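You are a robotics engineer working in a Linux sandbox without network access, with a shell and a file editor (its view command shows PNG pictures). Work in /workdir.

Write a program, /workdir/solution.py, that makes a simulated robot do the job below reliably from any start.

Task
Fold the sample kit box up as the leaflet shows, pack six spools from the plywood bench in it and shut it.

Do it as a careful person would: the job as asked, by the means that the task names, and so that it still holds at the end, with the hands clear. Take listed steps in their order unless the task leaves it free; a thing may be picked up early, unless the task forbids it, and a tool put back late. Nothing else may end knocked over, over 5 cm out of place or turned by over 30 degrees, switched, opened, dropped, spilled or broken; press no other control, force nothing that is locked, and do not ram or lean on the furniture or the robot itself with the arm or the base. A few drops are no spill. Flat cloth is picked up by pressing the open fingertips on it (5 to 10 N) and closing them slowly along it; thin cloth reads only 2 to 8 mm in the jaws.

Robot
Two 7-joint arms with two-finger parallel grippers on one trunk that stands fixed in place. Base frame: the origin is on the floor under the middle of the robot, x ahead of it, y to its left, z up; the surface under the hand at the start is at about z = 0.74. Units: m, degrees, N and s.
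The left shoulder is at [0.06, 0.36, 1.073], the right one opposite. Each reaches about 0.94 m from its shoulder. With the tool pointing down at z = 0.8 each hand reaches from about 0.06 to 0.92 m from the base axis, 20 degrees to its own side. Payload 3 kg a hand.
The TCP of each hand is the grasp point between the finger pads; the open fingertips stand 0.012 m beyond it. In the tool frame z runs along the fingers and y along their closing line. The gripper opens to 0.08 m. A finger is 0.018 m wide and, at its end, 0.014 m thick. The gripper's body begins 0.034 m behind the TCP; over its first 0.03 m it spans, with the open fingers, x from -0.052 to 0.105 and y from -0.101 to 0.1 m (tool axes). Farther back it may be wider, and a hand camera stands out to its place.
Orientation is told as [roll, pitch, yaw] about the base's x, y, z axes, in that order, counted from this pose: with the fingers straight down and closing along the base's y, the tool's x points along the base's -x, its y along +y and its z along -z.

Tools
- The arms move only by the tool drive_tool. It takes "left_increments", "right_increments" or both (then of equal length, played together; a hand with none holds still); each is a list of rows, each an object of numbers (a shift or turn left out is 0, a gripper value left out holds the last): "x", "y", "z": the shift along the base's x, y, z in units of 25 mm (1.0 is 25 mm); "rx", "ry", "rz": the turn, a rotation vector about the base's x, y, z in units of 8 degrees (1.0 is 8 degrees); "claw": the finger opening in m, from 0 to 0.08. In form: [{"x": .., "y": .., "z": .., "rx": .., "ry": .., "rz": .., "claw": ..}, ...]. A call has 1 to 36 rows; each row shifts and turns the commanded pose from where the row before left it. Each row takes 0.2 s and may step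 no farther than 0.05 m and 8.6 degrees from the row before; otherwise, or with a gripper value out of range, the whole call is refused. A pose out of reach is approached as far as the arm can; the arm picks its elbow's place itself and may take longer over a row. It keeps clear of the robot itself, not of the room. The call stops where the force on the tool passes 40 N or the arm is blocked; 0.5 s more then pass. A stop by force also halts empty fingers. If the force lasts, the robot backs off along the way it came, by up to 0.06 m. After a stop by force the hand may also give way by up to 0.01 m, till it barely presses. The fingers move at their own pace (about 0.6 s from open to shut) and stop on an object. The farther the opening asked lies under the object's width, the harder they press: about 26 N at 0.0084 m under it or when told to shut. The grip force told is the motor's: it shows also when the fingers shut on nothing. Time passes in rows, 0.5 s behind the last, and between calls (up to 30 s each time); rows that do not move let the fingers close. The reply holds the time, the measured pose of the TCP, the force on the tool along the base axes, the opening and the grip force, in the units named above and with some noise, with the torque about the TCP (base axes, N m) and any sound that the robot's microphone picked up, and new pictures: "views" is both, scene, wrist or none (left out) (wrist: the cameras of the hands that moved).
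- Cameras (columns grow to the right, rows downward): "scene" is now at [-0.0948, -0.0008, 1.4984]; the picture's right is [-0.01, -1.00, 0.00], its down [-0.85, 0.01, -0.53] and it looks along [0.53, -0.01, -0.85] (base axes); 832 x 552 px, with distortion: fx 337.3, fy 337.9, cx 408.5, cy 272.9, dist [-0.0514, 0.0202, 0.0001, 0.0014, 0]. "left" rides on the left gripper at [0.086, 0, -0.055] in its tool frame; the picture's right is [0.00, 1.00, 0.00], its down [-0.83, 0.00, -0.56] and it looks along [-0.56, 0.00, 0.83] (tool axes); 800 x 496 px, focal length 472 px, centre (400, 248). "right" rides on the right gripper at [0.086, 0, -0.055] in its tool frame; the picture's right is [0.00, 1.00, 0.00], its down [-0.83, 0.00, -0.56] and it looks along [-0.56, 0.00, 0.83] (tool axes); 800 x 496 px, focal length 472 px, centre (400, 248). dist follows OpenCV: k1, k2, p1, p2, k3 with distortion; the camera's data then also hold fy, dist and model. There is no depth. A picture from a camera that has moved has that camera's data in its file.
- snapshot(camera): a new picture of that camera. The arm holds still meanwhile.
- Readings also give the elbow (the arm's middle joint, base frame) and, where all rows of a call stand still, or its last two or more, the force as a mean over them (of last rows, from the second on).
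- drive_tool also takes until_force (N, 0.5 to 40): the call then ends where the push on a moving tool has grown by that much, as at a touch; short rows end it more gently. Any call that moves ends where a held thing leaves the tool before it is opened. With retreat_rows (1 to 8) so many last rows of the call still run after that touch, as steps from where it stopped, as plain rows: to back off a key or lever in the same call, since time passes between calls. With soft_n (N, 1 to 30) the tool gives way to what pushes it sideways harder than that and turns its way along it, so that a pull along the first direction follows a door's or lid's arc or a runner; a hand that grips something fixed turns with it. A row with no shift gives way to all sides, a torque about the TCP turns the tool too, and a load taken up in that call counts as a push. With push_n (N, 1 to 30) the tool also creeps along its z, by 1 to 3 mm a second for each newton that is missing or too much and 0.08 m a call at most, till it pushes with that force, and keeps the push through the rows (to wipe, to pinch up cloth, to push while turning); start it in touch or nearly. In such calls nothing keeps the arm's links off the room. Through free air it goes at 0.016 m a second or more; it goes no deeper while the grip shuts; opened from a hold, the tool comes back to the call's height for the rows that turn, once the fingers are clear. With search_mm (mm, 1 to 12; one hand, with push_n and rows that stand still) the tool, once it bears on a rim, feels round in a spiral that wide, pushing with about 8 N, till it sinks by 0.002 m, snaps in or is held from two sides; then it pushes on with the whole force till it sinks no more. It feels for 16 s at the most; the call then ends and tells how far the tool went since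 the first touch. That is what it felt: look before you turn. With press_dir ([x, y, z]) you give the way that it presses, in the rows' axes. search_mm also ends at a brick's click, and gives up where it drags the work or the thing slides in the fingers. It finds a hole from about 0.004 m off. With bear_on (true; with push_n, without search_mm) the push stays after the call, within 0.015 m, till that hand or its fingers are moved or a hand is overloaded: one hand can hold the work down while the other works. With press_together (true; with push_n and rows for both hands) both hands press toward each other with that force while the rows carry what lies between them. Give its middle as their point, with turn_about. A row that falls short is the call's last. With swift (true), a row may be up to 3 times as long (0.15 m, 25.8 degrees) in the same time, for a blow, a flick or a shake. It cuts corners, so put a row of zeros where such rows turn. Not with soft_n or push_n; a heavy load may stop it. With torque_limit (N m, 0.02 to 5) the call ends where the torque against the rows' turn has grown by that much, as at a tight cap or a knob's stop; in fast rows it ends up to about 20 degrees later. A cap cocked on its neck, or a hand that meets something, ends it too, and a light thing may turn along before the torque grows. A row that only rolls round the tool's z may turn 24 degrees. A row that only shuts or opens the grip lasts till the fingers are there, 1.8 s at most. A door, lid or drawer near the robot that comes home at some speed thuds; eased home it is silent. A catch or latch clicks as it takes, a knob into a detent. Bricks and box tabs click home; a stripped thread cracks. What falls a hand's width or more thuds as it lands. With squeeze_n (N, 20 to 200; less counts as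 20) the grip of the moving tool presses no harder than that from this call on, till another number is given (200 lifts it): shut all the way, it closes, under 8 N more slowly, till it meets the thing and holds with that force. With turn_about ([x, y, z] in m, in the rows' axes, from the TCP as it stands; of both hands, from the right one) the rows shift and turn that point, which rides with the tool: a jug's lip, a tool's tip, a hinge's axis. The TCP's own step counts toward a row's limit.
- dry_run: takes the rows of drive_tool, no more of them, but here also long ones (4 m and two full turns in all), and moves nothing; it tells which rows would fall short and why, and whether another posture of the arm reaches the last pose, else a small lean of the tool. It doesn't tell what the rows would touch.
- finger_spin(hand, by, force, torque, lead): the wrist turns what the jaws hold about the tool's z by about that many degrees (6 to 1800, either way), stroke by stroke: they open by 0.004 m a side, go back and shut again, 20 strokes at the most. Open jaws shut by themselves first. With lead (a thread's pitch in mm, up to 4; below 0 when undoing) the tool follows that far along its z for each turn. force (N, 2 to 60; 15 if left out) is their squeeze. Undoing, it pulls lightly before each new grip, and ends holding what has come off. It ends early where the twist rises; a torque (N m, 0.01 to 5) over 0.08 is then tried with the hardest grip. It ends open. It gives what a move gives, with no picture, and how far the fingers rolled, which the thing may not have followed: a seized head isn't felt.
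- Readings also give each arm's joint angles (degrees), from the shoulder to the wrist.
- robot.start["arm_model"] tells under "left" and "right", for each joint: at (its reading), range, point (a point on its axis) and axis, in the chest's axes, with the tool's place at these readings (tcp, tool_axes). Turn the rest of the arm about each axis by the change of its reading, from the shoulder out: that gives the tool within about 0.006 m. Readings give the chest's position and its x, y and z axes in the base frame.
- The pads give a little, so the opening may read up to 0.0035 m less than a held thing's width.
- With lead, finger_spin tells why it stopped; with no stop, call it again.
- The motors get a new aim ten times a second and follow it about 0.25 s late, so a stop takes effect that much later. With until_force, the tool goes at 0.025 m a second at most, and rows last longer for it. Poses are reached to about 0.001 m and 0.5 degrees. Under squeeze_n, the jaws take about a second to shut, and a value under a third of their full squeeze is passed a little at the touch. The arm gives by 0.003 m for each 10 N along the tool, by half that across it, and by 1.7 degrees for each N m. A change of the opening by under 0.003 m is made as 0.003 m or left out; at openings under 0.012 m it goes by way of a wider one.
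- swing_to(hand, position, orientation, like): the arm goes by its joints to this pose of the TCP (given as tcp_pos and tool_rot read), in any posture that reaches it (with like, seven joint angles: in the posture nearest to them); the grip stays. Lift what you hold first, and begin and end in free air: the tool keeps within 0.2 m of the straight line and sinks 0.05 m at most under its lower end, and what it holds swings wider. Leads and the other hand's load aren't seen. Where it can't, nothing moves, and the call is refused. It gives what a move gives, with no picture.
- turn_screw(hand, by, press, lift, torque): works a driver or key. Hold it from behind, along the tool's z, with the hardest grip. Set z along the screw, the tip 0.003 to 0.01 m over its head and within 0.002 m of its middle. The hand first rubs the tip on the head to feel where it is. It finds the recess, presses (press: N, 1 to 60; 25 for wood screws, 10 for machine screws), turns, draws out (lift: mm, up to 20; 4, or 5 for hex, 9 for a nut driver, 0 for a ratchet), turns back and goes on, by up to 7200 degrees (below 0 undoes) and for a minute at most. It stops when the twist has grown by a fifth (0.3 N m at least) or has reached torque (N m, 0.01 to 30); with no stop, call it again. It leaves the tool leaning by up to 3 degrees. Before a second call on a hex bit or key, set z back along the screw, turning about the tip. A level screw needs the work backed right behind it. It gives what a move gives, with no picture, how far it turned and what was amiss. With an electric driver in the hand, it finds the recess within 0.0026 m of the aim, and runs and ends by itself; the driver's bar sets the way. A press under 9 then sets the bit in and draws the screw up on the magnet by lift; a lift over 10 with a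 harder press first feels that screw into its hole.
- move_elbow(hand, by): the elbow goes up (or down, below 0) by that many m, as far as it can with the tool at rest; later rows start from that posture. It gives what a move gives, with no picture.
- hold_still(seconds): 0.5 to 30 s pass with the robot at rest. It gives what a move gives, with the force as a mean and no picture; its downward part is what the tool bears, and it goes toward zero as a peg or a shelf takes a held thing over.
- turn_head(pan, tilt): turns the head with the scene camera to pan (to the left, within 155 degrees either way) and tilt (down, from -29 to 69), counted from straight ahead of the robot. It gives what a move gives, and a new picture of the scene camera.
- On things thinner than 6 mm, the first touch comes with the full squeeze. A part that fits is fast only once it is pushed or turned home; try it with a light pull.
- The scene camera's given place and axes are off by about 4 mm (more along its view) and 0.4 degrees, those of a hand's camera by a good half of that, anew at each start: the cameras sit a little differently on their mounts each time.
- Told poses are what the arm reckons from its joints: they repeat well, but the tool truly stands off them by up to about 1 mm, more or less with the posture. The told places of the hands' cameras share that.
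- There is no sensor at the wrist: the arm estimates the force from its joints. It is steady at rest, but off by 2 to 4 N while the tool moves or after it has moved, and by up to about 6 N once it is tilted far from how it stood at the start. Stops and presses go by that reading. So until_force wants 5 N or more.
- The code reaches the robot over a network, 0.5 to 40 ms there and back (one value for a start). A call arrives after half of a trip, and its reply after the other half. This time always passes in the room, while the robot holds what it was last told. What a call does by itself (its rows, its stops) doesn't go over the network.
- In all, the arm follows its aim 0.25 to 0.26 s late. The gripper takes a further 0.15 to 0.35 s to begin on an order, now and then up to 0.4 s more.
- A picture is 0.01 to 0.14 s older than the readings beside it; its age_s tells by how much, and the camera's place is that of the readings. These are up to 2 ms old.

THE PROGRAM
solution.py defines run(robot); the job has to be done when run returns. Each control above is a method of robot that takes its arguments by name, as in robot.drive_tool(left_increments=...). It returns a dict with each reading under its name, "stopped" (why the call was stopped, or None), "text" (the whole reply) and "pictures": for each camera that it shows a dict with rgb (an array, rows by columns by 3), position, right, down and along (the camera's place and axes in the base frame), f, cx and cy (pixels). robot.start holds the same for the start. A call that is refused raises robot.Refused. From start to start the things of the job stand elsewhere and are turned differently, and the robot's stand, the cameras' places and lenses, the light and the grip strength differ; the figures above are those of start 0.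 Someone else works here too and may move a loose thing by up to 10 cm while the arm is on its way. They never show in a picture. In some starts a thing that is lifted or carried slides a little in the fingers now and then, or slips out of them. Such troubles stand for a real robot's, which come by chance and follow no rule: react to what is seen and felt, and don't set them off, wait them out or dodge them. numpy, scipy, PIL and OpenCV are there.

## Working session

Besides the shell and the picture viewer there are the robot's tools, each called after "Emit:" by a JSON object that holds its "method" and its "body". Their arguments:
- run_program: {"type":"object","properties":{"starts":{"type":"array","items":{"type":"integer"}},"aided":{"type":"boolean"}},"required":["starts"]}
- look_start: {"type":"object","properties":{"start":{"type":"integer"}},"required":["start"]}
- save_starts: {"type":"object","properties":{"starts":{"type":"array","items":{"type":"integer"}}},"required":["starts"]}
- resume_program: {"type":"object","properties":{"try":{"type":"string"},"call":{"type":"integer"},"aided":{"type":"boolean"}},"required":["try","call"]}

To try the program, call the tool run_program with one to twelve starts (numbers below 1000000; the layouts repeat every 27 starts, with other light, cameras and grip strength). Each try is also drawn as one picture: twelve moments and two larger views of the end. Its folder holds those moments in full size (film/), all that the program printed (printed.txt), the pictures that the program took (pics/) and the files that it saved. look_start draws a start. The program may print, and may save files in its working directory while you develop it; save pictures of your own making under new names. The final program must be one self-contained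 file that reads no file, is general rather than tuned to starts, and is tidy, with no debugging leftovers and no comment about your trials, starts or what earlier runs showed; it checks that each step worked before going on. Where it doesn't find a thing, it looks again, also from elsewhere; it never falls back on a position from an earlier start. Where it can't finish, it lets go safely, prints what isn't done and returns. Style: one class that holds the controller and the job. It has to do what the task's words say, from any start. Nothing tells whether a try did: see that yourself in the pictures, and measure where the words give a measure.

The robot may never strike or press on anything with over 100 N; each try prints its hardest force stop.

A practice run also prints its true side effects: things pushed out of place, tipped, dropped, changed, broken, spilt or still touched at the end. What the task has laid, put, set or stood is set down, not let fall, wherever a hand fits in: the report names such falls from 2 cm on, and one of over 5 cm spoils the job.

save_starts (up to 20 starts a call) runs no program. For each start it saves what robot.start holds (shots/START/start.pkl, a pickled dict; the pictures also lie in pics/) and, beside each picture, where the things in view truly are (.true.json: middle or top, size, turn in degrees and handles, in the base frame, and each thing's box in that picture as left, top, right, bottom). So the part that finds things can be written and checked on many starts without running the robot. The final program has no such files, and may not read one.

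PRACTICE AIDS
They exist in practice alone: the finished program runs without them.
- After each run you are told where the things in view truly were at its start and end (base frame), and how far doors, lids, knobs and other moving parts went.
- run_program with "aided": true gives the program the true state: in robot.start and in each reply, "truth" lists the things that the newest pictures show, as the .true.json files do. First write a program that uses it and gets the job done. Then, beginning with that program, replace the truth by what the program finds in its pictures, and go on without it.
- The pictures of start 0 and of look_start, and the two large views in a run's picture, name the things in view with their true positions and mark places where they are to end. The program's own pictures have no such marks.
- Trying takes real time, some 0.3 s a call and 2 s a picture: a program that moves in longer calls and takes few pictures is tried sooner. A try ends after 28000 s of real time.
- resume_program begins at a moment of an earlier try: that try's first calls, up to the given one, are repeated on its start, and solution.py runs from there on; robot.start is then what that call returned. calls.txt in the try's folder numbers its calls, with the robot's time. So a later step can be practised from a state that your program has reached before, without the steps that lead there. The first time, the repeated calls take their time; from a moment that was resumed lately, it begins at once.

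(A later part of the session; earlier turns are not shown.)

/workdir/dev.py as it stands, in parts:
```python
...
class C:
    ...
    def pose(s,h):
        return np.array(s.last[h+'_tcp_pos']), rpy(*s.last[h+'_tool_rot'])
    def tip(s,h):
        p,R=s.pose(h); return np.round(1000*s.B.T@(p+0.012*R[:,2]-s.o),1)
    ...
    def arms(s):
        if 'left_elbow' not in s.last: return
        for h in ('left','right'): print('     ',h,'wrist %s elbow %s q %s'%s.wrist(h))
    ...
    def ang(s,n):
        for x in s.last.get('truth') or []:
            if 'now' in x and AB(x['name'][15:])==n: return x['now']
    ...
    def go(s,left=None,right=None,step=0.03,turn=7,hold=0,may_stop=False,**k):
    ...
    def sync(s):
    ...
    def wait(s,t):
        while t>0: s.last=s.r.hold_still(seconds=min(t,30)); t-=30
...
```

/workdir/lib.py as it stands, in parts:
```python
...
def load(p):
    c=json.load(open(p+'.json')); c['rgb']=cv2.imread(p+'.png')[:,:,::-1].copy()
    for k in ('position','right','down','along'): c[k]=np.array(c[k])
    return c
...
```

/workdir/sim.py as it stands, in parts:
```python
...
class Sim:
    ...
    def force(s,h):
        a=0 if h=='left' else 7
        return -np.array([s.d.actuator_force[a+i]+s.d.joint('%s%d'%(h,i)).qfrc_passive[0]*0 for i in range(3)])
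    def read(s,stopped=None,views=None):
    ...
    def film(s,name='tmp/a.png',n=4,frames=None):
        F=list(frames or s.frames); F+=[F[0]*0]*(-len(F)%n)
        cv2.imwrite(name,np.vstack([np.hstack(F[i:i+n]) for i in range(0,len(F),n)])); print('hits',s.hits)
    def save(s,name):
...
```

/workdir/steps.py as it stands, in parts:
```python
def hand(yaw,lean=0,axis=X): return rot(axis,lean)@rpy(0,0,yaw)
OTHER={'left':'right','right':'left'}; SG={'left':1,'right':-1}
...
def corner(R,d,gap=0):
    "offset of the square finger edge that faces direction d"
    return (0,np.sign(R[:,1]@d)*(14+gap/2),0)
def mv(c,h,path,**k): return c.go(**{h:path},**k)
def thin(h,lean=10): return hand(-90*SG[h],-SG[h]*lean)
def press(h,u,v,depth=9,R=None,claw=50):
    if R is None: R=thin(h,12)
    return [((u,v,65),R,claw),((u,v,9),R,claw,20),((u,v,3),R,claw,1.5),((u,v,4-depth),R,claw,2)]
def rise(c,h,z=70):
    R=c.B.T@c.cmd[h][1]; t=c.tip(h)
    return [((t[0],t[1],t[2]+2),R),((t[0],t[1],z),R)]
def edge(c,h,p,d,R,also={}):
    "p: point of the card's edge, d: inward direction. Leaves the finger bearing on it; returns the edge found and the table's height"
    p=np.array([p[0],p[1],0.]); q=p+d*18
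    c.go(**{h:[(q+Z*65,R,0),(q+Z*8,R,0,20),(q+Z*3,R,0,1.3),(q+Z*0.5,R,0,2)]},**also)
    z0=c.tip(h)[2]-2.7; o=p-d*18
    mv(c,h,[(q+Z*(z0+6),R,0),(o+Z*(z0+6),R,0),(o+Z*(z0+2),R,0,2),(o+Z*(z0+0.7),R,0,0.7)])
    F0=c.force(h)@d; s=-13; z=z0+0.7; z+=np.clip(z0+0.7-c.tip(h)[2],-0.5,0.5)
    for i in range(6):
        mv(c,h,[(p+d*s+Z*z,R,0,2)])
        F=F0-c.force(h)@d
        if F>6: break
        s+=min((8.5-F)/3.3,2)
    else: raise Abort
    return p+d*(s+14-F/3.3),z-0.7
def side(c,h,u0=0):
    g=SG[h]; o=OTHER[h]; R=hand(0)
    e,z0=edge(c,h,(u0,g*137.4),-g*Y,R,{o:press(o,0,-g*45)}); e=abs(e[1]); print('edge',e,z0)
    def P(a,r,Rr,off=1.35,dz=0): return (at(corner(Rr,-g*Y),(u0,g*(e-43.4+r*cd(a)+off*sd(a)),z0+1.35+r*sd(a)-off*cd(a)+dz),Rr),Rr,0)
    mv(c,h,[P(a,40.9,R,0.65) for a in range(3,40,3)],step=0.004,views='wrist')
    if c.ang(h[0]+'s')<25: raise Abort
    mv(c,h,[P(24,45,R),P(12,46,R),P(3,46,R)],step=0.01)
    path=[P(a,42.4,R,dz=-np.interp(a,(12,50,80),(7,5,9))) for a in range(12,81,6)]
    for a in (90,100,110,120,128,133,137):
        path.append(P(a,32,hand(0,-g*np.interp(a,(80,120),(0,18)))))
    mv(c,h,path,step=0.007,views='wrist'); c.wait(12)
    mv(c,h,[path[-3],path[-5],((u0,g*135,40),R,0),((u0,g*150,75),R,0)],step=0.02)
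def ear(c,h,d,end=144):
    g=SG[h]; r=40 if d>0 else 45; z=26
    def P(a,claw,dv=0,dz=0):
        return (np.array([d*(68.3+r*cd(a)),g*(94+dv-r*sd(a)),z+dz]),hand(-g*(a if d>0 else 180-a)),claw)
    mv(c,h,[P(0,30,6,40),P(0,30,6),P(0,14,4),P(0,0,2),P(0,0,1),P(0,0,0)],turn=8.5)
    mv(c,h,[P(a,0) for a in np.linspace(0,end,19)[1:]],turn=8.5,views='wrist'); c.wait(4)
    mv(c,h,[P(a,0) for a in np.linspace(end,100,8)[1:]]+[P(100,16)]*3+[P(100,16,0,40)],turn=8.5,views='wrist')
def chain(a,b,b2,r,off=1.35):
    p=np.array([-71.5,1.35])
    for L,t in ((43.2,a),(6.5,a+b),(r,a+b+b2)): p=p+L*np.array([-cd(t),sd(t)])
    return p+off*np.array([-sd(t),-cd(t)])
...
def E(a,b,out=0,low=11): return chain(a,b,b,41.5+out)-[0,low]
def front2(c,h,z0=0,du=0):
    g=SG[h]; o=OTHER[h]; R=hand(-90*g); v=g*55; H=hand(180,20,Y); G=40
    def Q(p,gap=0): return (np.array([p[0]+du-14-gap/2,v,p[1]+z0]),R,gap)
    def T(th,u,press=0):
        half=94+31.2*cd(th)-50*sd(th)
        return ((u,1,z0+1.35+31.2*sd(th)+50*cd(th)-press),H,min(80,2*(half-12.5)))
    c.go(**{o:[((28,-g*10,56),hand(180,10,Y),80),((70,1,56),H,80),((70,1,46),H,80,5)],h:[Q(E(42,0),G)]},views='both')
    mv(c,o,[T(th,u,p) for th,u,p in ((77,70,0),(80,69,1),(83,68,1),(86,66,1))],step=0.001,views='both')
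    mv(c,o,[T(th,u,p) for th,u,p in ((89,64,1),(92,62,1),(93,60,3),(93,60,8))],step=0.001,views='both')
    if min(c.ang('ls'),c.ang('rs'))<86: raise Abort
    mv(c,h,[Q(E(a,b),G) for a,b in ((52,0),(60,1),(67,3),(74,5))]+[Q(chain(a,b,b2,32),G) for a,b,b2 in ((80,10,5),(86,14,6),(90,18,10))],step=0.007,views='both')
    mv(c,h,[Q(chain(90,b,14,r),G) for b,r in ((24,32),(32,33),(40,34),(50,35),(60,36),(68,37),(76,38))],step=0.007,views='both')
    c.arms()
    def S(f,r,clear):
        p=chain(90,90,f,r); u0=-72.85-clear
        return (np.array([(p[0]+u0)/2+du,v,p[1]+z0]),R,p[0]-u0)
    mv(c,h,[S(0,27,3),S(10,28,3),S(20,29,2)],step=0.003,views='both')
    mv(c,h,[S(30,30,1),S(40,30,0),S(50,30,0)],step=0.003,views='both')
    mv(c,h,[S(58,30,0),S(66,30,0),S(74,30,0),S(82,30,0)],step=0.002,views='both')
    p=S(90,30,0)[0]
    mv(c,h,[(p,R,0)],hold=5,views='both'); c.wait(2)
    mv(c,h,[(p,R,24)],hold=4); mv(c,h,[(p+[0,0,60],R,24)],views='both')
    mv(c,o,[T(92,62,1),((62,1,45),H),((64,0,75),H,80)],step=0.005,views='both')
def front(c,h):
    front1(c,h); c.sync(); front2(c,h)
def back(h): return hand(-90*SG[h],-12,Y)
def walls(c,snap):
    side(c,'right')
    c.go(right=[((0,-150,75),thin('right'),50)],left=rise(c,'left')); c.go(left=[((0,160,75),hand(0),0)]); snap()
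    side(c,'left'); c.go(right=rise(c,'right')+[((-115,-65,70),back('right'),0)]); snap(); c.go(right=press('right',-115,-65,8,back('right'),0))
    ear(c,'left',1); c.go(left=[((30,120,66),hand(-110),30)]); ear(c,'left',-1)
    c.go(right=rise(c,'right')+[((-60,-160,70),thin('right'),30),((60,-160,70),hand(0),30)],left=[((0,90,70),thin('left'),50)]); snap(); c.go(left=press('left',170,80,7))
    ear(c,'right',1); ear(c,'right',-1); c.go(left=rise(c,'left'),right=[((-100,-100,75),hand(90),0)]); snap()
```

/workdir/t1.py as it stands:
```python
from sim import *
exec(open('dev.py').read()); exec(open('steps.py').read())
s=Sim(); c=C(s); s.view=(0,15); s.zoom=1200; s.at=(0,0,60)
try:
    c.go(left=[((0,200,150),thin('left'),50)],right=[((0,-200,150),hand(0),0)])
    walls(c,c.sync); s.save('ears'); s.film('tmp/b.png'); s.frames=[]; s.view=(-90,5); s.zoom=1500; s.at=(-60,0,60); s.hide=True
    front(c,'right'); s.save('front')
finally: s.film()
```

```bash
cd /workdir
python3 - <<'E'
import json,numpy as np
for s in range(14):
    T=json.load(open(f'shots/{s}/pics/000_scene.true.json'))['things']
    b=[x for x in T if x['name']=='sample kit box'][0]; a=np.radians(b['yaw']+90); B=np.array([[np.cos(a),-np.sin(a)],[np.sin(a),np.cos(a)]])
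    S=sorted([tuple(np.round(1000*B.T@(np.array(x['centre'][:2])-b['centre'][:2])).astype(int).tolist()) for x in T if x['name']=='spool'],key=lambda p:p[1])
    print(s,b['centre'][:2],b['yaw']+90,S)
E
python3 - <<'E'
s=open('/workdir/steps.py').read()
s=s.replace("""    for a in (90,100,110,120,128,133,137):
        path.append(P(a,32,hand(0,-g*np.interp(a,(80,120),(0,18)))))
    mv(c,h,path,step=0.007,views='wrist'); c.wait(12)
    mv(c,h,[path[-3],path[-5],((u0,g*135,40),R,0),((u0,g*150,75),R,0)],step=0.02)
""","""    def W(a): return P(a,33,hand(0,-g*np.interp(a,(80,120,135,150),(0,16,14,8))))
    mv(c,h,path+[W(a) for a in (90,100,110,120,128,133,138,143,148)],step=0.007,views='wrist')
    a=148
    for i in range(3):
        F=np.linalg.norm(c.force(h))
        if F>21: break
        a+=min(5,(24-F)/1.8); mv(c,h,[W(a)],step=0.002)
    c.wait(10); c.snap(h)
    mv(c,h,[W(135),W(120),W(100),((u0,g*135,40),R,0),((u0,g*150,75),R,0)],step=0.02)
""")
s=s.replace("[P(0,30,6,40),P(0,30,6),P(0,14,4)","[P(0,32,8,40),P(0,32,8),P(0,14,4)")
s=s.replace("-115,-65","-115,-78")
a=s.index('def front(c,h):'); b=s.index('def back(')
new='''def front(c,h):
    g=SG[h]; o=OTHER[h]; R=hand(-90*g); v=g*40; H=hand(180,14,Y); G=40
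    c.go(**{h:[((-145,g*90,75),R,0)],o:[((60,-g*80,75),hand(g*135),30),((42,-g*22,75),H,30)]},turn=8.5)
    e,z0=edge(c,h,(-163,v),X,R,{o:[((42,-g*22,z+1),H,30,st) for z,st in ((60,30),(9,20),(3,1.5),(-6,2))]}); du=e[0]+163.2; print('edge',e,z0)
    def Q(p,gap=0): return (np.array([p[0]+du-14-gap/2,v,p[1]+z0]),R,gap)
    mv(c,h,[Q(chain(a,min(a*0.7,12),min(a*0.6,11),40,0.65)) for a in list(np.arange(1,15,1.5))+list(range(16,57,3))],step=0.007,hold=3,views='both')
    if c.ang('FW')<30: raise Abort
    p=chain(55,12,11,40,0.65)
    mv(c,h,[Q(p+[-8,2]),Q(p+[-24,0]),Q(E(19,0,9)+[0,30]),Q(E(19,0,9))],step=0.02,views='both')
    mv(c,h,[Q(E(a,b,-1),min(G,max(0,2*(a-40)))) for a,b in ((19,2),(22,4),(26,7),(32,9),(38,10),(44,10),(50,10),(56,10),(62,10),(68,11))]+[Q(chain(a,b,10,32),G) for a,b in ((74,12),(80,13),(86,14),(90,17))],step=0.007,views='both')
    mv(c,h,[Q(chain(90,b,14,r),G) for b,r in ((24,32),(32,33),(40,34))],step=0.007,views='both')
    mv(c,h,[Q(chain(90,b,14,r),G) for b,r in ((50,35),(60,36),(68,37),(76,38))],step=0.007,views='both')
    c.arms()
    def S(f,r,clear):
        p=chain(90,90,f,r); u0=-72.85-clear
        return (np.array([(p[0]+u0)/2+du,v,p[1]+z0]),R,p[0]-u0)
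    mv(c,h,[S(0,27,3),S(10,28,3),S(20,29,2)],step=0.003,views='both')
    mv(c,h,[S(30,30,1),S(40,30,0),S(50,30,0)],step=0.003,views='both')
    mv(c,h,[S(58,30,0),S(66,30,0),S(74,30,0),S(82,30,0)],step=0.002,views='both')
    p=S(90,30,0)[0]
    mv(c,h,[(p,R,0)],hold=5,views='both'); c.wait(2)
    mv(c,h,[(p,R,24)],hold=4); mv(c,h,[(p+[0,0,60],R,24)],views='both')
    mv(c,o,rise(c,o),views='both')
'''
open('/workdir/steps.py','w').write(s[:a]+new+s[b:])
s=open('/workdir/sim.py').read()
E
cat > e.py <<'E'
def run(robot):
    c=C(robot)
    def snap(): c.snap('scene'); c.sync()
    try:
        c.sync()
        c.go(left=[((0,120,120),thin('left'),50)],right=[((0,-160,120),hand(0),0)],turn=8.5)
        walls(c,snap); front(c,'right'); c.go(right=[((-40,-150,150),hand(90),0)],views='both')
    except Abort: print('abort')
E
cat dev.py steps.py e.py > solution.py; python3 t1.py | tail -22 | cut -c1-150
```

```text
0 [0.395, -0.022] 6.0 [(-71, -269), (99, -195), (-68, -190), (114, 186), (-132, 222), (-50, 254)]
1 [0.498, 0.046] 7.0 [(-53, -332), (174, -235), (-123, -216), (185, 188), (-75, 208), (112, 265)]
2 [0.486, -0.128] 16.0 [(36, -283), (-163, -239), (-76, -190), (-30, 190), (145, 202), (78, 280)]
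3 [0.493, 0.03] 2.0 [(97, -196), (-67, -194), (-162, -165), (-156, 211), (-45, 282), (38, 343)]
4 [0.399, -0.04] 4.0 [(-95, -299), (-20, -236), (-151, -216), (75, 194), (-94, 236), (133, 275)]
5 [0.418, 0.0] 20.0 [(13, -209), (-75, -179), (-146, -146), (171, 205), (12, 234), (106, 288)]
6 [0.375, 0.012] 15.0 [(-25, -348), (73, -284), (-167, -199), (113, 157), (37, 193), (-58, 197)]
7 [0.576, 0.013] 5.0 [(-6, -316), (-92, -235), (36, -217), (109, 207), (-54, 248), (93, 289)]
8 [0.466, -0.116] -7.0 [(93, -270), (72, -177), (-14, -164), (-164, 238), (62, 246), (106, 327)]
9 [0.446, -0.106] 3.0 [(-121, -259), (2, -206), (-103, -172), (73, 231), (-125, 240), (-48, 257)]
10 [0.421, -0.043] -8.0 [(-23, -362), (29, -253), (-106, -223), (-104, 181), (7, 183), (-18, 263)]
11 [0.38, -0.089] 11.0 [(-35, -363), (44, -294), (-102, -225), (161, 175), (69, 204), (-56, 224)]
12 [0.428, -0.055] -13.0 [(138, -295), (-26, -229), (168, -211), (-81, 161), (2, 203), (-165, 214)]
13 [0.495, 0.022] -19.0 [(116, -294), (55, -201), (217, -178), (-155, 153), (-15, 225), (-107, 251)]
    BOX [0.3954, -0.0221, 0.7413] -84.13 t0.0, FW=24.4, lbe=85.6, lfe=87.1, ls=91.6, rbe=85.8, rfe=87.0, rs=91.6
t171.2 r tip[-91.3 -39.8  79.5] F[-6.4  0.8 -0.9] o38.9 
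    BOX [0.3956, -0.0221, 0.7416] -84.15 t0.3, BW=0.5, FW=91.0, IN=9.9, TOP=12.1, lbe=85.5, lfe=90.1, ls=92.2, rbe=85.7, rfe=90.1, rs=92.1
t172.3 r tip[-76. -40.  71.] F[-8.3  0.1  1.3] o38.6 
    BOX [0.3961, -0.0222, 0.7413] -84.12 t0.1, FW=91.2, IN=11.7, TOP=36.4, lbe=85.5, lfe=90.1, ls=92.2, rbe=85.7, rfe=90.1, rs=92.2
t174.0 r tip[-62.1 -40.   49.5] F[-6.6 -0.1  5.9] o39.0 
    BOX [0.396, -0.0222, 0.7412] -84.11 t0.0, FW=91.2, IN=12.0, TOP=73.2, lbe=85.6, lfe=90.0, ls=92.2, rbe=85.7, rfe=90.1, rs=92.2
t175.7 r tip[-57.7 -40.1  41.2] F[-11.7  -0.9  15.1] o37.0 
    BOX [0.3967, -0.022, 0.7412] -83.83 t0.0, FW=91.1, IN=11.3, TOP=87.0, lbe=85.6, lfe=90.1, ls=92.2, rbe=85.8, rfe=90.1, rs=92.2
t177.4 r tip[-58.6 -40.3  28.3] F[-3.3 -2.1 16.5] o29.1 
    BOX [0.3972, -0.0221, 0.7412] -83.74 t0.0, FW=90.2, IN=27.5, TOP=101.9, lbe=85.6, lfe=89.6, ls=92.1, rbe=85.8, rfe=89.6, rs=92.2
t179.5 r tip[-63.9 -41.4  20. ] F[ 8.4 -7.  14.2] o15.1 
    BOX [0.3966, -0.0233, 0.7412] -83.88 t0.1, FW=90.9, IN=62.1, TOP=102.8, lbe=85.2, lfe=90.0, ls=91.5, rbe=85.8, rfe=90.1, rs=92.1
   click
t181.2 r tip[-67.9 -41.6  20.3] F[ 0.1 -7.8 16.5] o8.1 
    BOX [0.3964, -0.0234, 0.7412] -83.85 t0.0, FW=88.9, IN=87.8, TOP=93.4, lbe=85.1, lfe=89.4, ls=91.4, rbe=85.8, rfe=89.5, rs=92.1
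t185.0 r tip[-67.8 -40.1  15.2] F[ 0.1 -0.4  2.2] o24.1 
t185.9 r tip[-67.9 -40.   74.4] F[0. 0. 0.] o24.0 
    BOX [0.3962, -0.0234, 0.7413] -83.82 t0.0, FW=87.9, IN=80.3, TOP=83.5, lbe=85.1, lfe=89.4, ls=91.2, rbe=85.7, rfe=89.4, rs=91.9
t187.2 l tip[42.2 22.2 69.5] F[ 0.8  0.7 -1.3] o30.0 
    BOX [0.3962, -0.0234, 0.7413] -83.82 t0.0, FW=87.9, IN=80.4, TOP=83.5, lbe=85.1, lfe=89.4, ls=91.2, rbe=85.8, rfe=89.4, rs=91.9
hits {('left_conn', 'right_body'): 20.6, ('left_body', 'right_conn'): 59.2, ('left_wrist', 'right_body'): 173.6, ('left_body', 'ls'): 174.2, ('left_bo
```

```bash
cd /workdir && python3 - <<'E'
s=open('/workdir/steps.py').read()
s=s.replace("np.interp(a,(80,120,135,150),(0,16,14,8))","np.interp(a,(80,120),(0,18))")
s=s.replace("{o:press(o,0,-g*45)}","{o:press(o,0,-g*50)}")
s=s.replace("v=g*40; H=hand(180,14,Y); G=40","v=g*55; H=hand(180,20,Y); G=40").replace("(42,-g*22,75)","(46,-g*8,75)").replace("(42,-g*22,z+1)","(46,-g*8,z+2)")
open('/workdir/steps.py','w').write(s)
s=open('sim.py').read()
s=s.replace("print('hits',s.hits)","print('hits',*['%s/%s@%s'%(*k,v) for k,v in s.hits.items()])")
open('sim.py','w').write(s)
E
cat dev.py steps.py e.py > solution.py; python3 t1.py | grep -E "hits|click"
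```

```text
hits
   click
hits
```

Emit:
{"method": "run_program", "body": {"starts": [0,4], "aided": true}}

```text
start 0: the program ran to its end; ended at 53 s after 23 calls; force stops 0; side effects: kit box is still touched; picture: runs/020_start0/film.png
truly, at the start (base frame, m): sample kit box middle [0.395, -0.022, 0.741], turned -84.0 degrees; spool middle [0.489, 0.175, 0.752], turned -54.0 degrees; sample kit box inside top [0.397, -0.022, 0.743], turned -84.0 degrees; spool middle [0.514, -0.206, 0.752], turned 40.0 degrees; spool middle [0.347, -0.218, 0.752], turned -11.0 degrees; spool middle [0.319, 0.225, 0.752], turned -96.0 degrees; spool middle [0.241, 0.185, 0.752], turned -72.0 degrees; spool middle [0.353, -0.297, 0.752], turned 38.0 degrees; sample kit box left lid wing middle [0.568, 0.102, 0.741], turned to 0.0 degrees (shut 90.0, open 0.0); sample kit box left back ear middle [0.476, 0.102, 0.741], turned to 0.0 degrees (shut 90.0, open 0.0); sample kit box right lid wing middle [0.589, -0.109, 0.741], turned to 0.0 degrees (shut 90.0, open 0.0); sample kit box right back ear middle [0.499, -0.128, 0.741], turned to 0.0 degrees (shut 90.0, open 0.0); sample kit box left side middle [0.383, 0.093, 0.741], turned to 0.0 degrees (shut 90.0, open 0.0); sample kit box lid middle [0.576, -0.004, 0.741], turned to 0.0 degrees (shut 90.0, open 0.0); sample kit box back wall middle [0.488, -0.013, 0.741], turned to -0.0 degrees (shut 90.0, open 0.0); sample kit box right side middle [0.407, -0.137, 0.741], turned to 0.0 degrees (shut 90.0, open 0.0)
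truly, at the end (base frame, m): sample kit box middle [0.396, -0.022, 0.741], turned -84.0 degrees; sample kit box inside top [0.398, -0.022, 0.743], turned -84.0 degrees; spool middle [0.347, -0.218, 0.752], turned -11.0 degrees; spool middle [0.319, 0.225, 0.752], turned -96.0 degrees; spool middle [0.241, 0.185, 0.752], turned -72.0 degrees; spool middle [0.353, -0.297, 0.752], turned 38.0 degrees; sample kit box right side middle [0.406, -0.114, 0.763], turned to 93.8 degrees (shut 90.0, open 0.0); sample kit box left side middle [0.384, 0.093, 0.742], turned to 0.0 degrees (shut 90.0, open 0.0); sample kit box left back ear middle [0.476, 0.102, 0.742], turned to 0.1 degrees (shut 90.0, open 0.0); sample kit box left front ear middle [0.289, 0.083, 0.742], turned to 0.1 degrees (shut 90.0, open 0.0); sample kit box back wall middle [0.489, -0.013, 0.741], turned to 0.1 degrees (shut 90.0, open 0.0); sample kit box right front ear middle [0.318, -0.14, 0.764], turned to -38.1 degrees (shut 90.0, open 0.0); sample kit box front wall middle [0.303, -0.032, 0.742], turned to 0.0 degrees (shut 90.0, open 0.0); sample kit box wall top middle [0.278, -0.034, 0.742], turned to -0.0 degrees (shut 90.0, open 0.0); sample kit box inner wall middle [0.254, -0.037, 0.742], turned to -0.0 degrees (shut 90.0, open 0.0); sample kit box lid middle [0.576, -0.004, 0.742], turned to -0.0 degrees (shut 90.0, open 0.0)
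truly, parts that move: sample kit box left lid wing turns from 90 (shut) to 0 (open) degrees: 0 at the start, 0 to 0 on the way, 0 at the end; sample kit box left back ear turns from 90 (shut) to 0 (open) degrees: 0 at the start, 0 to 0.1 on the way, 0.1 at the end; sample kit box right lid wing turns from 90 (shut) to 0 (open) degrees: 0 at the start, 0 to 0 on the way, -0 at the end; sample kit box right back ear turns from 90 (shut) to 0 (open) degrees: 0 at the start, -68.3 to 0.1 on the way, -38.1 at the end; sample kit box left side turns from 90 (shut) to 0 (open) degrees: 0 at the start, 0 to 0.1 on the way, 0 at the end; sample kit box lid turns from 90 (shut) to 0 (open) degrees: 0 at the start, 0 to 0 on the way, -0 at the end; sample kit box back wall turns from 90 (shut) to 0 (open) degrees: -0 at the start, -0 to 0.1 on the way, 0.1 at the end; sample kit box right side turns from 90 (shut) to 0 (open) degrees: 0 at the start, 0 to 157.4 on the way, 93.8 at the end
t2.6 l tip[  0.3 120.2 120.2] F[2.3 1.7 0.6] o49.9 r tip[   0.3 -160.6  120.6] F[-1.4 -1.5 -1. ] o0.0
t6.1 l tip[ 0.6 50.   4.6] F[-4.   6.4 27.6] o49.9 r tip[   0.2 -119.4    3.2] F[-0.8 -1.3  4.5] o0.0
t8.0 r tip[   0.1 -155.8    1.8] F[-0.8  0.3  1.2] o0.0
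t9.1 r tip[  -0.1 -150.7    1.5] F[-0.5 -0.6 -0.7] o0.0
t9.8 r tip[  -0.1 -150.5    1.4] F[-0.8 -5.2  2.2] o0.0
t10.5 r tip[  -0.2 -150.3    1.4] F[-0.3 -7.4  0.3] o0.0
edge 135.82903244272708 0.0
t13.6 r tip[  -0.2 -141.4   27.1] F[-0.7 -7.7 -1.2] o0.0
    BOX [0.395, -0.022, 0.741] -84.0 t0, rs=36.6
t14.9 r tip[   0.1 -152.9    2.9] F[-0.3  0.8  0.6] o0.0
t19.9 r tip[  0.6 -80.6  19.2] F[-3.3 -8.3 10.2] o0.0
    BOX [0.396, -0.022, 0.741] -84.0 t0, rbe=-11.4, rfe=-11.4, rs=140.8
t20.8 r tip[  0.7 -79.4  17.2] F[-3.4 -7.1 12.6] o0.0
t21.7 r tip[  0.7 -77.8  15.4] F[-4.2 -9.4 13.5] o0.0
t22.6 r tip[  0.4 -76.8  13.4] F[-3.8 -7.8 12.7] o0.0
    BOX [0.396, -0.022, 0.741] -84.0 t0, rbe=-68.3, rfe=-68.4, rs=157.4
t35.2 r tip[   0.1 -149.8   75.1] F[-0.  -0.4 -1.3] o0.0
t39.0 l tip[ 1.8 50.2 69.3] F[ 1.2 -0.  -0.1] o49.9 r tip[   0.9 -150.7   75.3] F[-0.8  0.6 -0.2] o49.6
t42.1 l tip[  0.8 160.2  74.3] F[0.8 1.3 0.4] o0.0
    BOX [0.396, -0.022, 0.741] -84.0 t0, rbe=-38.1, rfe=-38.1, rs=93.8
t45.8 l tip[  0.9 119.4   3.2] F[-0.4  3.8  9.2] o0.0 r tip[  1.1 -50.4   4.7] F[-4.1 -1.9 23.2] o49.9
t47.7 l tip[  0.7 155.6   0.7] F[1.  0.9 2.4] o0.0
t48.8 l tip[  0.4 150.4   1.1] F[1.3 3.5 0.6] o0.0
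t49.5 l tip[  0.8 149.5   1.1] F[2.1 8.2 1.4] o0.0
edge 136.8288488071494 1.0
t52.6 l tip[  0.3 139.1  27. ] F[0.4 2.4 0.3] o0.0
    BOX [0.396, -0.022, 0.741] -84.0 t0, rbe=-38.1, rfe=-38.1, rs=93.8
abort

start 4: the program ran to its end; ended at 101 s after 42 calls; force stops 1, the hardest at 40 N; side effects: kit box inner is still touched; kit box left front ear is still touched; picture: runs/020_start4/film.png
truly, at the start (base frame, m): sample kit box middle [0.399, -0.04, 0.741], turned -86.0 degrees; spool middle [0.512, 0.244, 0.752], turned -30.0 degrees; sample kit box inside top [0.401, -0.04, 0.743], turned -86.0 degrees; spool middle [0.46, 0.159, 0.752], turned -42.0 degrees; spool middle [0.263, -0.266, 0.752], turned -1.0 degrees; spool middle [0.289, 0.189, 0.752], turned -67.0 degrees; spool middle [0.325, -0.345, 0.752], turned -8.0 degrees; spool middle [0.396, -0.277, 0.752], turned 7.0 degrees; sample kit box left lid wing middle [0.576, 0.078, 0.741], turned to 0.0 degrees (shut 90.0, open 0.0); sample kit box left back ear middle [0.484, 0.082, 0.741], turned to 0.0 degrees (shut 90.0, open 0.0); box leaflet middle [0.782, -0.044, 0.873], turned -90.0 degrees; sample kit box lid middle [0.58, -0.028, 0.741], turned to 0.0 degrees (shut 90.0, open 0.0); sample kit box lid flap middle [0.664, -0.022, 0.741], turned to 0.0 degrees (shut 90.0, open 0.0); sample kit box back wall middle [0.492, -0.034, 0.741], turned to -0.0 degrees (shut 90.0, open 0.0); sample kit box right back ear middle [0.5, -0.149, 0.741], turned to 0.0 degrees (shut 90.0, open 0.0); sample kit box left side middle [0.392, 0.076, 0.741], turned to 0.0 degrees (shut 90.0, open 0.0)
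truly, at the end (base frame, m): sample kit box middle [0.401, -0.042, 0.742], turned -86.0 degrees; sample kit box inside top [0.403, -0.042, 0.743], turned -86.0 degrees; spool middle [0.263, -0.266, 0.752], turned -1.0 degrees; spool middle [0.325, -0.345, 0.752], turned -8.0 degrees; spool middle [0.396, -0.277, 0.752], turned 7.0 degrees; sample kit box right front ear middle [0.318, -0.156, 0.764], turned to -35.4 degrees (shut 90.0, open 0.0); sample kit box wall top middle [0.284, -0.049, 0.741], turned to -0.5 degrees (shut 90.0, open 0.0); sample kit box front wall middle [0.308, -0.047, 0.742], turned to 0.4 degrees (shut 90.0, open 0.0); sample kit box inner wall middle [0.259, -0.05, 0.741], turned to 0.5 degrees (shut 90.0, open 0.0); sample kit box left side middle [0.395, 0.055, 0.763], turned to 80.9 degrees (shut 90.0, open 0.0); sample kit box right side middle [0.407, -0.134, 0.764], turned to 93.0 degrees (shut 90.0, open 0.0); sample kit box left back ear middle [0.468, 0.036, 0.767], turned to 82.9 degrees (shut 90.0, open 0.0); sample kit box right back ear middle [0.496, -0.143, 0.765], turned to -35.4 degrees (shut 90.0, open 0.0); sample kit box back wall middle [0.495, -0.036, 0.742], turned to -0.4 degrees (shut 90.0, open 0.0); sample kit box right lid wing middle [0.592, -0.136, 0.742], turned to 0.1 degrees (shut 90.0, open 0.0); sample kit box left lid wing middle [0.579, 0.075, 0.742], turned to -0.0 degrees (shut 90.0, open 0.0)
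truly, parts that move: sample kit box left lid wing turns from 90 (shut) to 0 (open) degrees: 0 at the start, 0 to 0 on the way, -0 at the end; sample kit box left back ear turns from 90 (shut) to 0 (open) degrees: 0 at the start, -68.1 to 143.9 on the way, 82.9 at the end; sample kit box lid turns from 90 (shut) to 0 (open) degrees: 0 at the start, 0 to 0.1 on the way, 0 at the end; sample kit box lid flap turns from 90 (shut) to 0 (open) degrees: 0 at the start, 0 to 0 on the way, -0 at the end; sample kit box back wall turns from 90 (shut) to 0 (open) degrees: -0 at the start, -0.4 to 0.1 on the way, -0.4 at the end; sample kit box right back ear turns from 90 (shut) to 0 (open) degrees: 0 at the start, -64.7 to 0.1 on the way, -35.4 at the end; sample kit box left side turns from 90 (shut) to 0 (open) degrees: 0 at the start, 0 to 157.4 on the way, 80.9 at the end; sample kit box right side turns from 90 (shut) to 0 (open) degrees: 0 at the start, 0 to 156.3 on the way, 93 at the end
[-2.   0.2 -2.9] o0.0
t39.6 l tip[-0.5 50.3 70.3] F[-0.4 -0.8 -0.9] o50.0 r tip[   0.8 -151.    75.2] F[ 1.4 -1.3  0.1] o50.0
t42.7 l tip[ -0.6 160.6  74.7] F[-1.2 -2.3  0. ] o0.0
    BOX [0.4, -0.04, 0.741] -86.0 t0, rbe=-35.4, rfe=-35.4, rs=93.1
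t46.5 l tip[ -0.6 119.9   3.1] F[-0.7 -0.5  7.7] o0.0 r tip[  0.8 -50.6   4.7] F[-5.9 -4.  23.7] o50.0
t48.5 l tip[ -0.5 156.2   0.8] F[-0.3 -0.8  1.1] o0.0
t49.6 l tip[ -0.6 151.8   1.6] F[-1.1 -0.8 -0.3] o0.0
t50.4 l tip[ -0.9 150.9   1.8] F[0.1 3.1 0.5] o0.0
t51.1 l tip[ -0.9 150.6   1.8] F[0.8 6.6 1.2] o0.0
edge 135.22668685753862 0.6999999999999997
t54.3 l tip[ -1.  141.9  26.7] F[-0.9  7.7 -0.1] o0.0
    BOX [0.4, -0.04, 0.741] -86.0 t0, ls=36.0, rbe=-35.4, rfe=-35.4, rs=93.0
t55.6 l tip[ -0.7 152.3   3.6] F[ 0.6 -2.   2.3] o0.0
t60.6 l tip[-0.8 80.6 19.3] F[-3.1  8.3  9.7] o0.0
    BOX [0.4, -0.04, 0.741] -86.0 t0, lbe=-11.0, lfe=-11.0, ls=140.6, rbe=-35.4, rfe=-35.4, rs=93.0
t61.6 l tip[-0.7 79.  17.7] F[-4.1  9.  11.5] o0.0
t62.5 l tip[-0.6 78.  15.9] F[-2.5  9.2 13.1] o0.0
t63.5 l tip[-0.7 76.8 14. ] F[-2.5  6.7 14.6] o0.0
    BOX [0.401, -0.04, 0.741] -86.0 t0, lbe=-68.1, lfe=-68.2, ls=157.4, rbe=-35.4, rfe=-35.4, rs=93.0
t76.2 l tip[ -1.4 150.6  74.4] F[-0.3 -1.6 -0.3] o0.0
t78.8 r tip[-114.5  -78.3   70.4] F[-0.3  0.1  0.3] o0.0
    BOX [0.401, -0.04, 0.741] -86.0 t0, lbe=-37.8, lfe=-37.8, ls=93.8, rbe=-35.4, rfe=-35.4, rs=93.0
t81.8 r tip[-114.2  -78.6    3.5] F[ 0.5 -3.7 29.3] o0.0
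t84.4 l tip[107.9  94.9  25.9] F[-0.5  0.8  1.3] o2.5
t88.5 l tip[34.9 70.7 26.1] F[-1.6 -4.5  0.7] o2.5
    BOX [0.401, -0.04, 0.742] -86.0 t0, IN=1.1, TOP=-0.6, lbe=143.9, lfe=-37.8, ls=89.9, rfe=-35.4, rs=93.0
t96.5 l tip[61.  54.8 65.5] F[-1.5 -1.   0.6] o16.5
    BOX [0.401, -0.04, 0.742] -86.0 t0, IN=1.1, TOP=-0.7, lbe=83.0, lfe=-37.8, ls=88.8, rfe=-35.4, rs=93.0
t97.6 l tip[ 29.1 120.8  66. ] F[ 1.7 -1.7  1.1] o30.5
STOP stopped in row 12 (left hand): the force on the tool passed its limit at 40 N (the readings are from after the stop); the commanded pose is now the measured one
t100.5 l tip[-114.   103.3   34.1] F[-1.4 -0.6  2.5] o14.7 r tip[-114.6  -79.3    4.9] F[ 0.2 -2.6  6.7] o0.0
      left wrist [-136.  188.  254.] elbow [-202.  313.  620.] q [  32.   14.   16.  158.  -23.   10. -105.]
      right wrist [ -82. -120.  235.] elbow [-221. -169.  599.] q [  53.   21.  -16.  150. -118.    1.   63.]
    BOX [0.401, -0.042, 0.742] -86.0 t0, IN=0.5, TOP=-0.5, lbe=82.9, ls=80.9, rbe=-35.4, rfe=-35.4, rs=93.0
abort
```

```bash
cd /workdir; ls -la --time-style=full-iso runs/020_start0/pics | awk '{print $7,$9}' | grep png | sed -n '1p;4p;$p'; ls -la --time-style=full-iso runs/020_start4/pics | awk '{print $7,$9}' | grep png | sed -n '1p;4p;$p'; head -20 runs/020_start4/printed.txt | cut -c1-140
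```

```text
00:00:00.000000000 000_left.png
00:00:00.000000000 008_right.png
00:00:00.000000000 029_left.png
00:00:00.000000000 000_left.png
00:00:00.000000000 008_right.png
00:00:00.000000000 054_scene.png
t2.9 l tip[ -0.7 120.7 120.2] F[-1.2 -1.   0.8] o50.0 r tip[   0.3 -160.2  120. ] F[-0.2 -1.   0. ] o0.0
t6.4 l tip[-0.3 49.8  4.5] F[-3.6  4.  26.8] o50.0 r tip[   0.4 -119.5    3.2] F[-1.2 -2.9  8.1] o0.0
t8.4 r tip[   0.4 -155.9    1.6] F[-1.   0.7 -0.5] o0.0
t9.5 r tip[   0.9 -150.6    1.1] F[-2.2 -1.2 -1.7] o0.0
t10.3 r tip[   0.9 -149.8    1.5] F[-1.5 -5.  -1.7] o0.0
t11.0 r tip[   0.9 -149.7    1.5] F[-1.2 -7.2 -2.1] o0.0
edge 135.93964314493408 0.09999999999999987
t14.2 r tip[   0.6 -141.    27.4] F[ 0.  -8.2 -0.6] o0.0
    BOX [0.4, -0.04, 0.741] -86.0 t0, rs=37.1
t15.5 r tip[   0.2 -152.6    2.7] F[0.7 0.6 0.3] o0.0
t20.5 r tip[  1.  -81.   19.4] F[-3.3 -9.1  9.3] o0.0
    BOX [0.4, -0.04, 0.741] -86.0 t0, rbe=-10.1, rfe=-10.1, rs=140.1
t21.4 r tip[  1.  -79.2  17.3] F[-3.9 -9.1 10.9] o0.0
t22.4 r tip[  0.9 -77.9  15.3] F[ -3.7 -10.1  14.9] o0.0
t23.1 r tip[  0.9 -77.   14.1] F[-3.1 -8.3 14.2] o0.0
    BOX [0.4, -0.04, 0.741] -86.0 t0, rbe=-64.7, rfe=-64.7, rs=156.3
t35.8 r tip[   0.2 -150.    75.3] F[-2.   0.2 -2.9] o0.0
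t39.6 l tip[-0.5 50.3 70.3] F[-0.4 -0.8 -0.9] o50.0 r tip[   0.8 -151.    75.2] F[ 1.4 -1.3  0.1] o50.0
t42.7 l tip[ -0.6 160.6  74.7] F[-1.2 -2.3  0. ] o0.0
    BOX [0.4, -0.04, 0.741] -86.0 t0, rbe=-35.4, rfe=-35.4, rs=93.1
```

```bash
cd /workdir
python3 - <<'E'
s=open('/workdir/steps.py').read()
a=s.index("    mv(c,h,path+[W(a)"); b=s.index("    mv(c,h,[W(135)")
s=s[:a]+"""    def now():
        t=c.tip(h)+c.B.T@c.pose(h)[1]@corner(W(150)[1],-g*Y); return np.degrees(np.arctan2(t[2]-z0-1.35,g*t[1]-e+43.4))+2.3
    mv(c,h,path+[W(a) for a in (90,100,110,120,128,133,138,143,148,152,155)],step=0.007); print('angle',now())
    c.wait(4); print('angle',now()); c.wait(6); print('angle',now()); c.snap(h)
"""+s[b:]
s=s.replace("return p+d*(s+14-F/3.3),z-0.7","return p+d*((c.tip(h)-p)@d+14),z-0.7")
s=s.replace("P(a,40.9,R,0.65)","P(a,39.9,R,0.65)").replace("min(a*0.6,11),40,0.65)) for a in list(np.arange(1,15,1.5))+list(range(16,57,3))]","min(a*0.6,11),np.interp(a,(0,25),(38.3,40)),0.65)) for a in list(np.arange(1,15,1.5))+list(range(16,57,3))]")
s=s.replace("[P(0,32,8,40),P(0,32,8),P(0,14,4)","[P(0,44,16,40),P(0,44,16),P(0,30,10),P(0,14,4)")
s=s.replace("def ear(c,h,d,end=144)","def ear(c,h,d,end=148)")
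open('/workdir/steps.py','w').write(s)
E
cat > e.py <<'E'
def run(robot):
    import time
    c=C(robot); print('wall',time.time())
    def snap(): c.snap('scene'); c.sync()
    try:
        c.sync()
        c.go(left=[((0,120,120),thin('left'),50)],right=[((0,-160,120),hand(0),0)],turn=8.5)
        walls(c,snap); front(c,'right'); c.go(right=[((-40,-150,150),hand(90),0)],views='both')
    except Abort: print('abort')
    print('wall',time.time())
E
cat dev.py steps.py e.py > solution.py; python3 t1.py | grep -E "hits|click|angle|Abort"
```

```text
angle 148.316025005955
angle 148.50592689084434
angle 148.64978931767118
angle 148.31643453079218
angle 148.50677893020182
angle 148.64999005484418
hits
   click
hits
```

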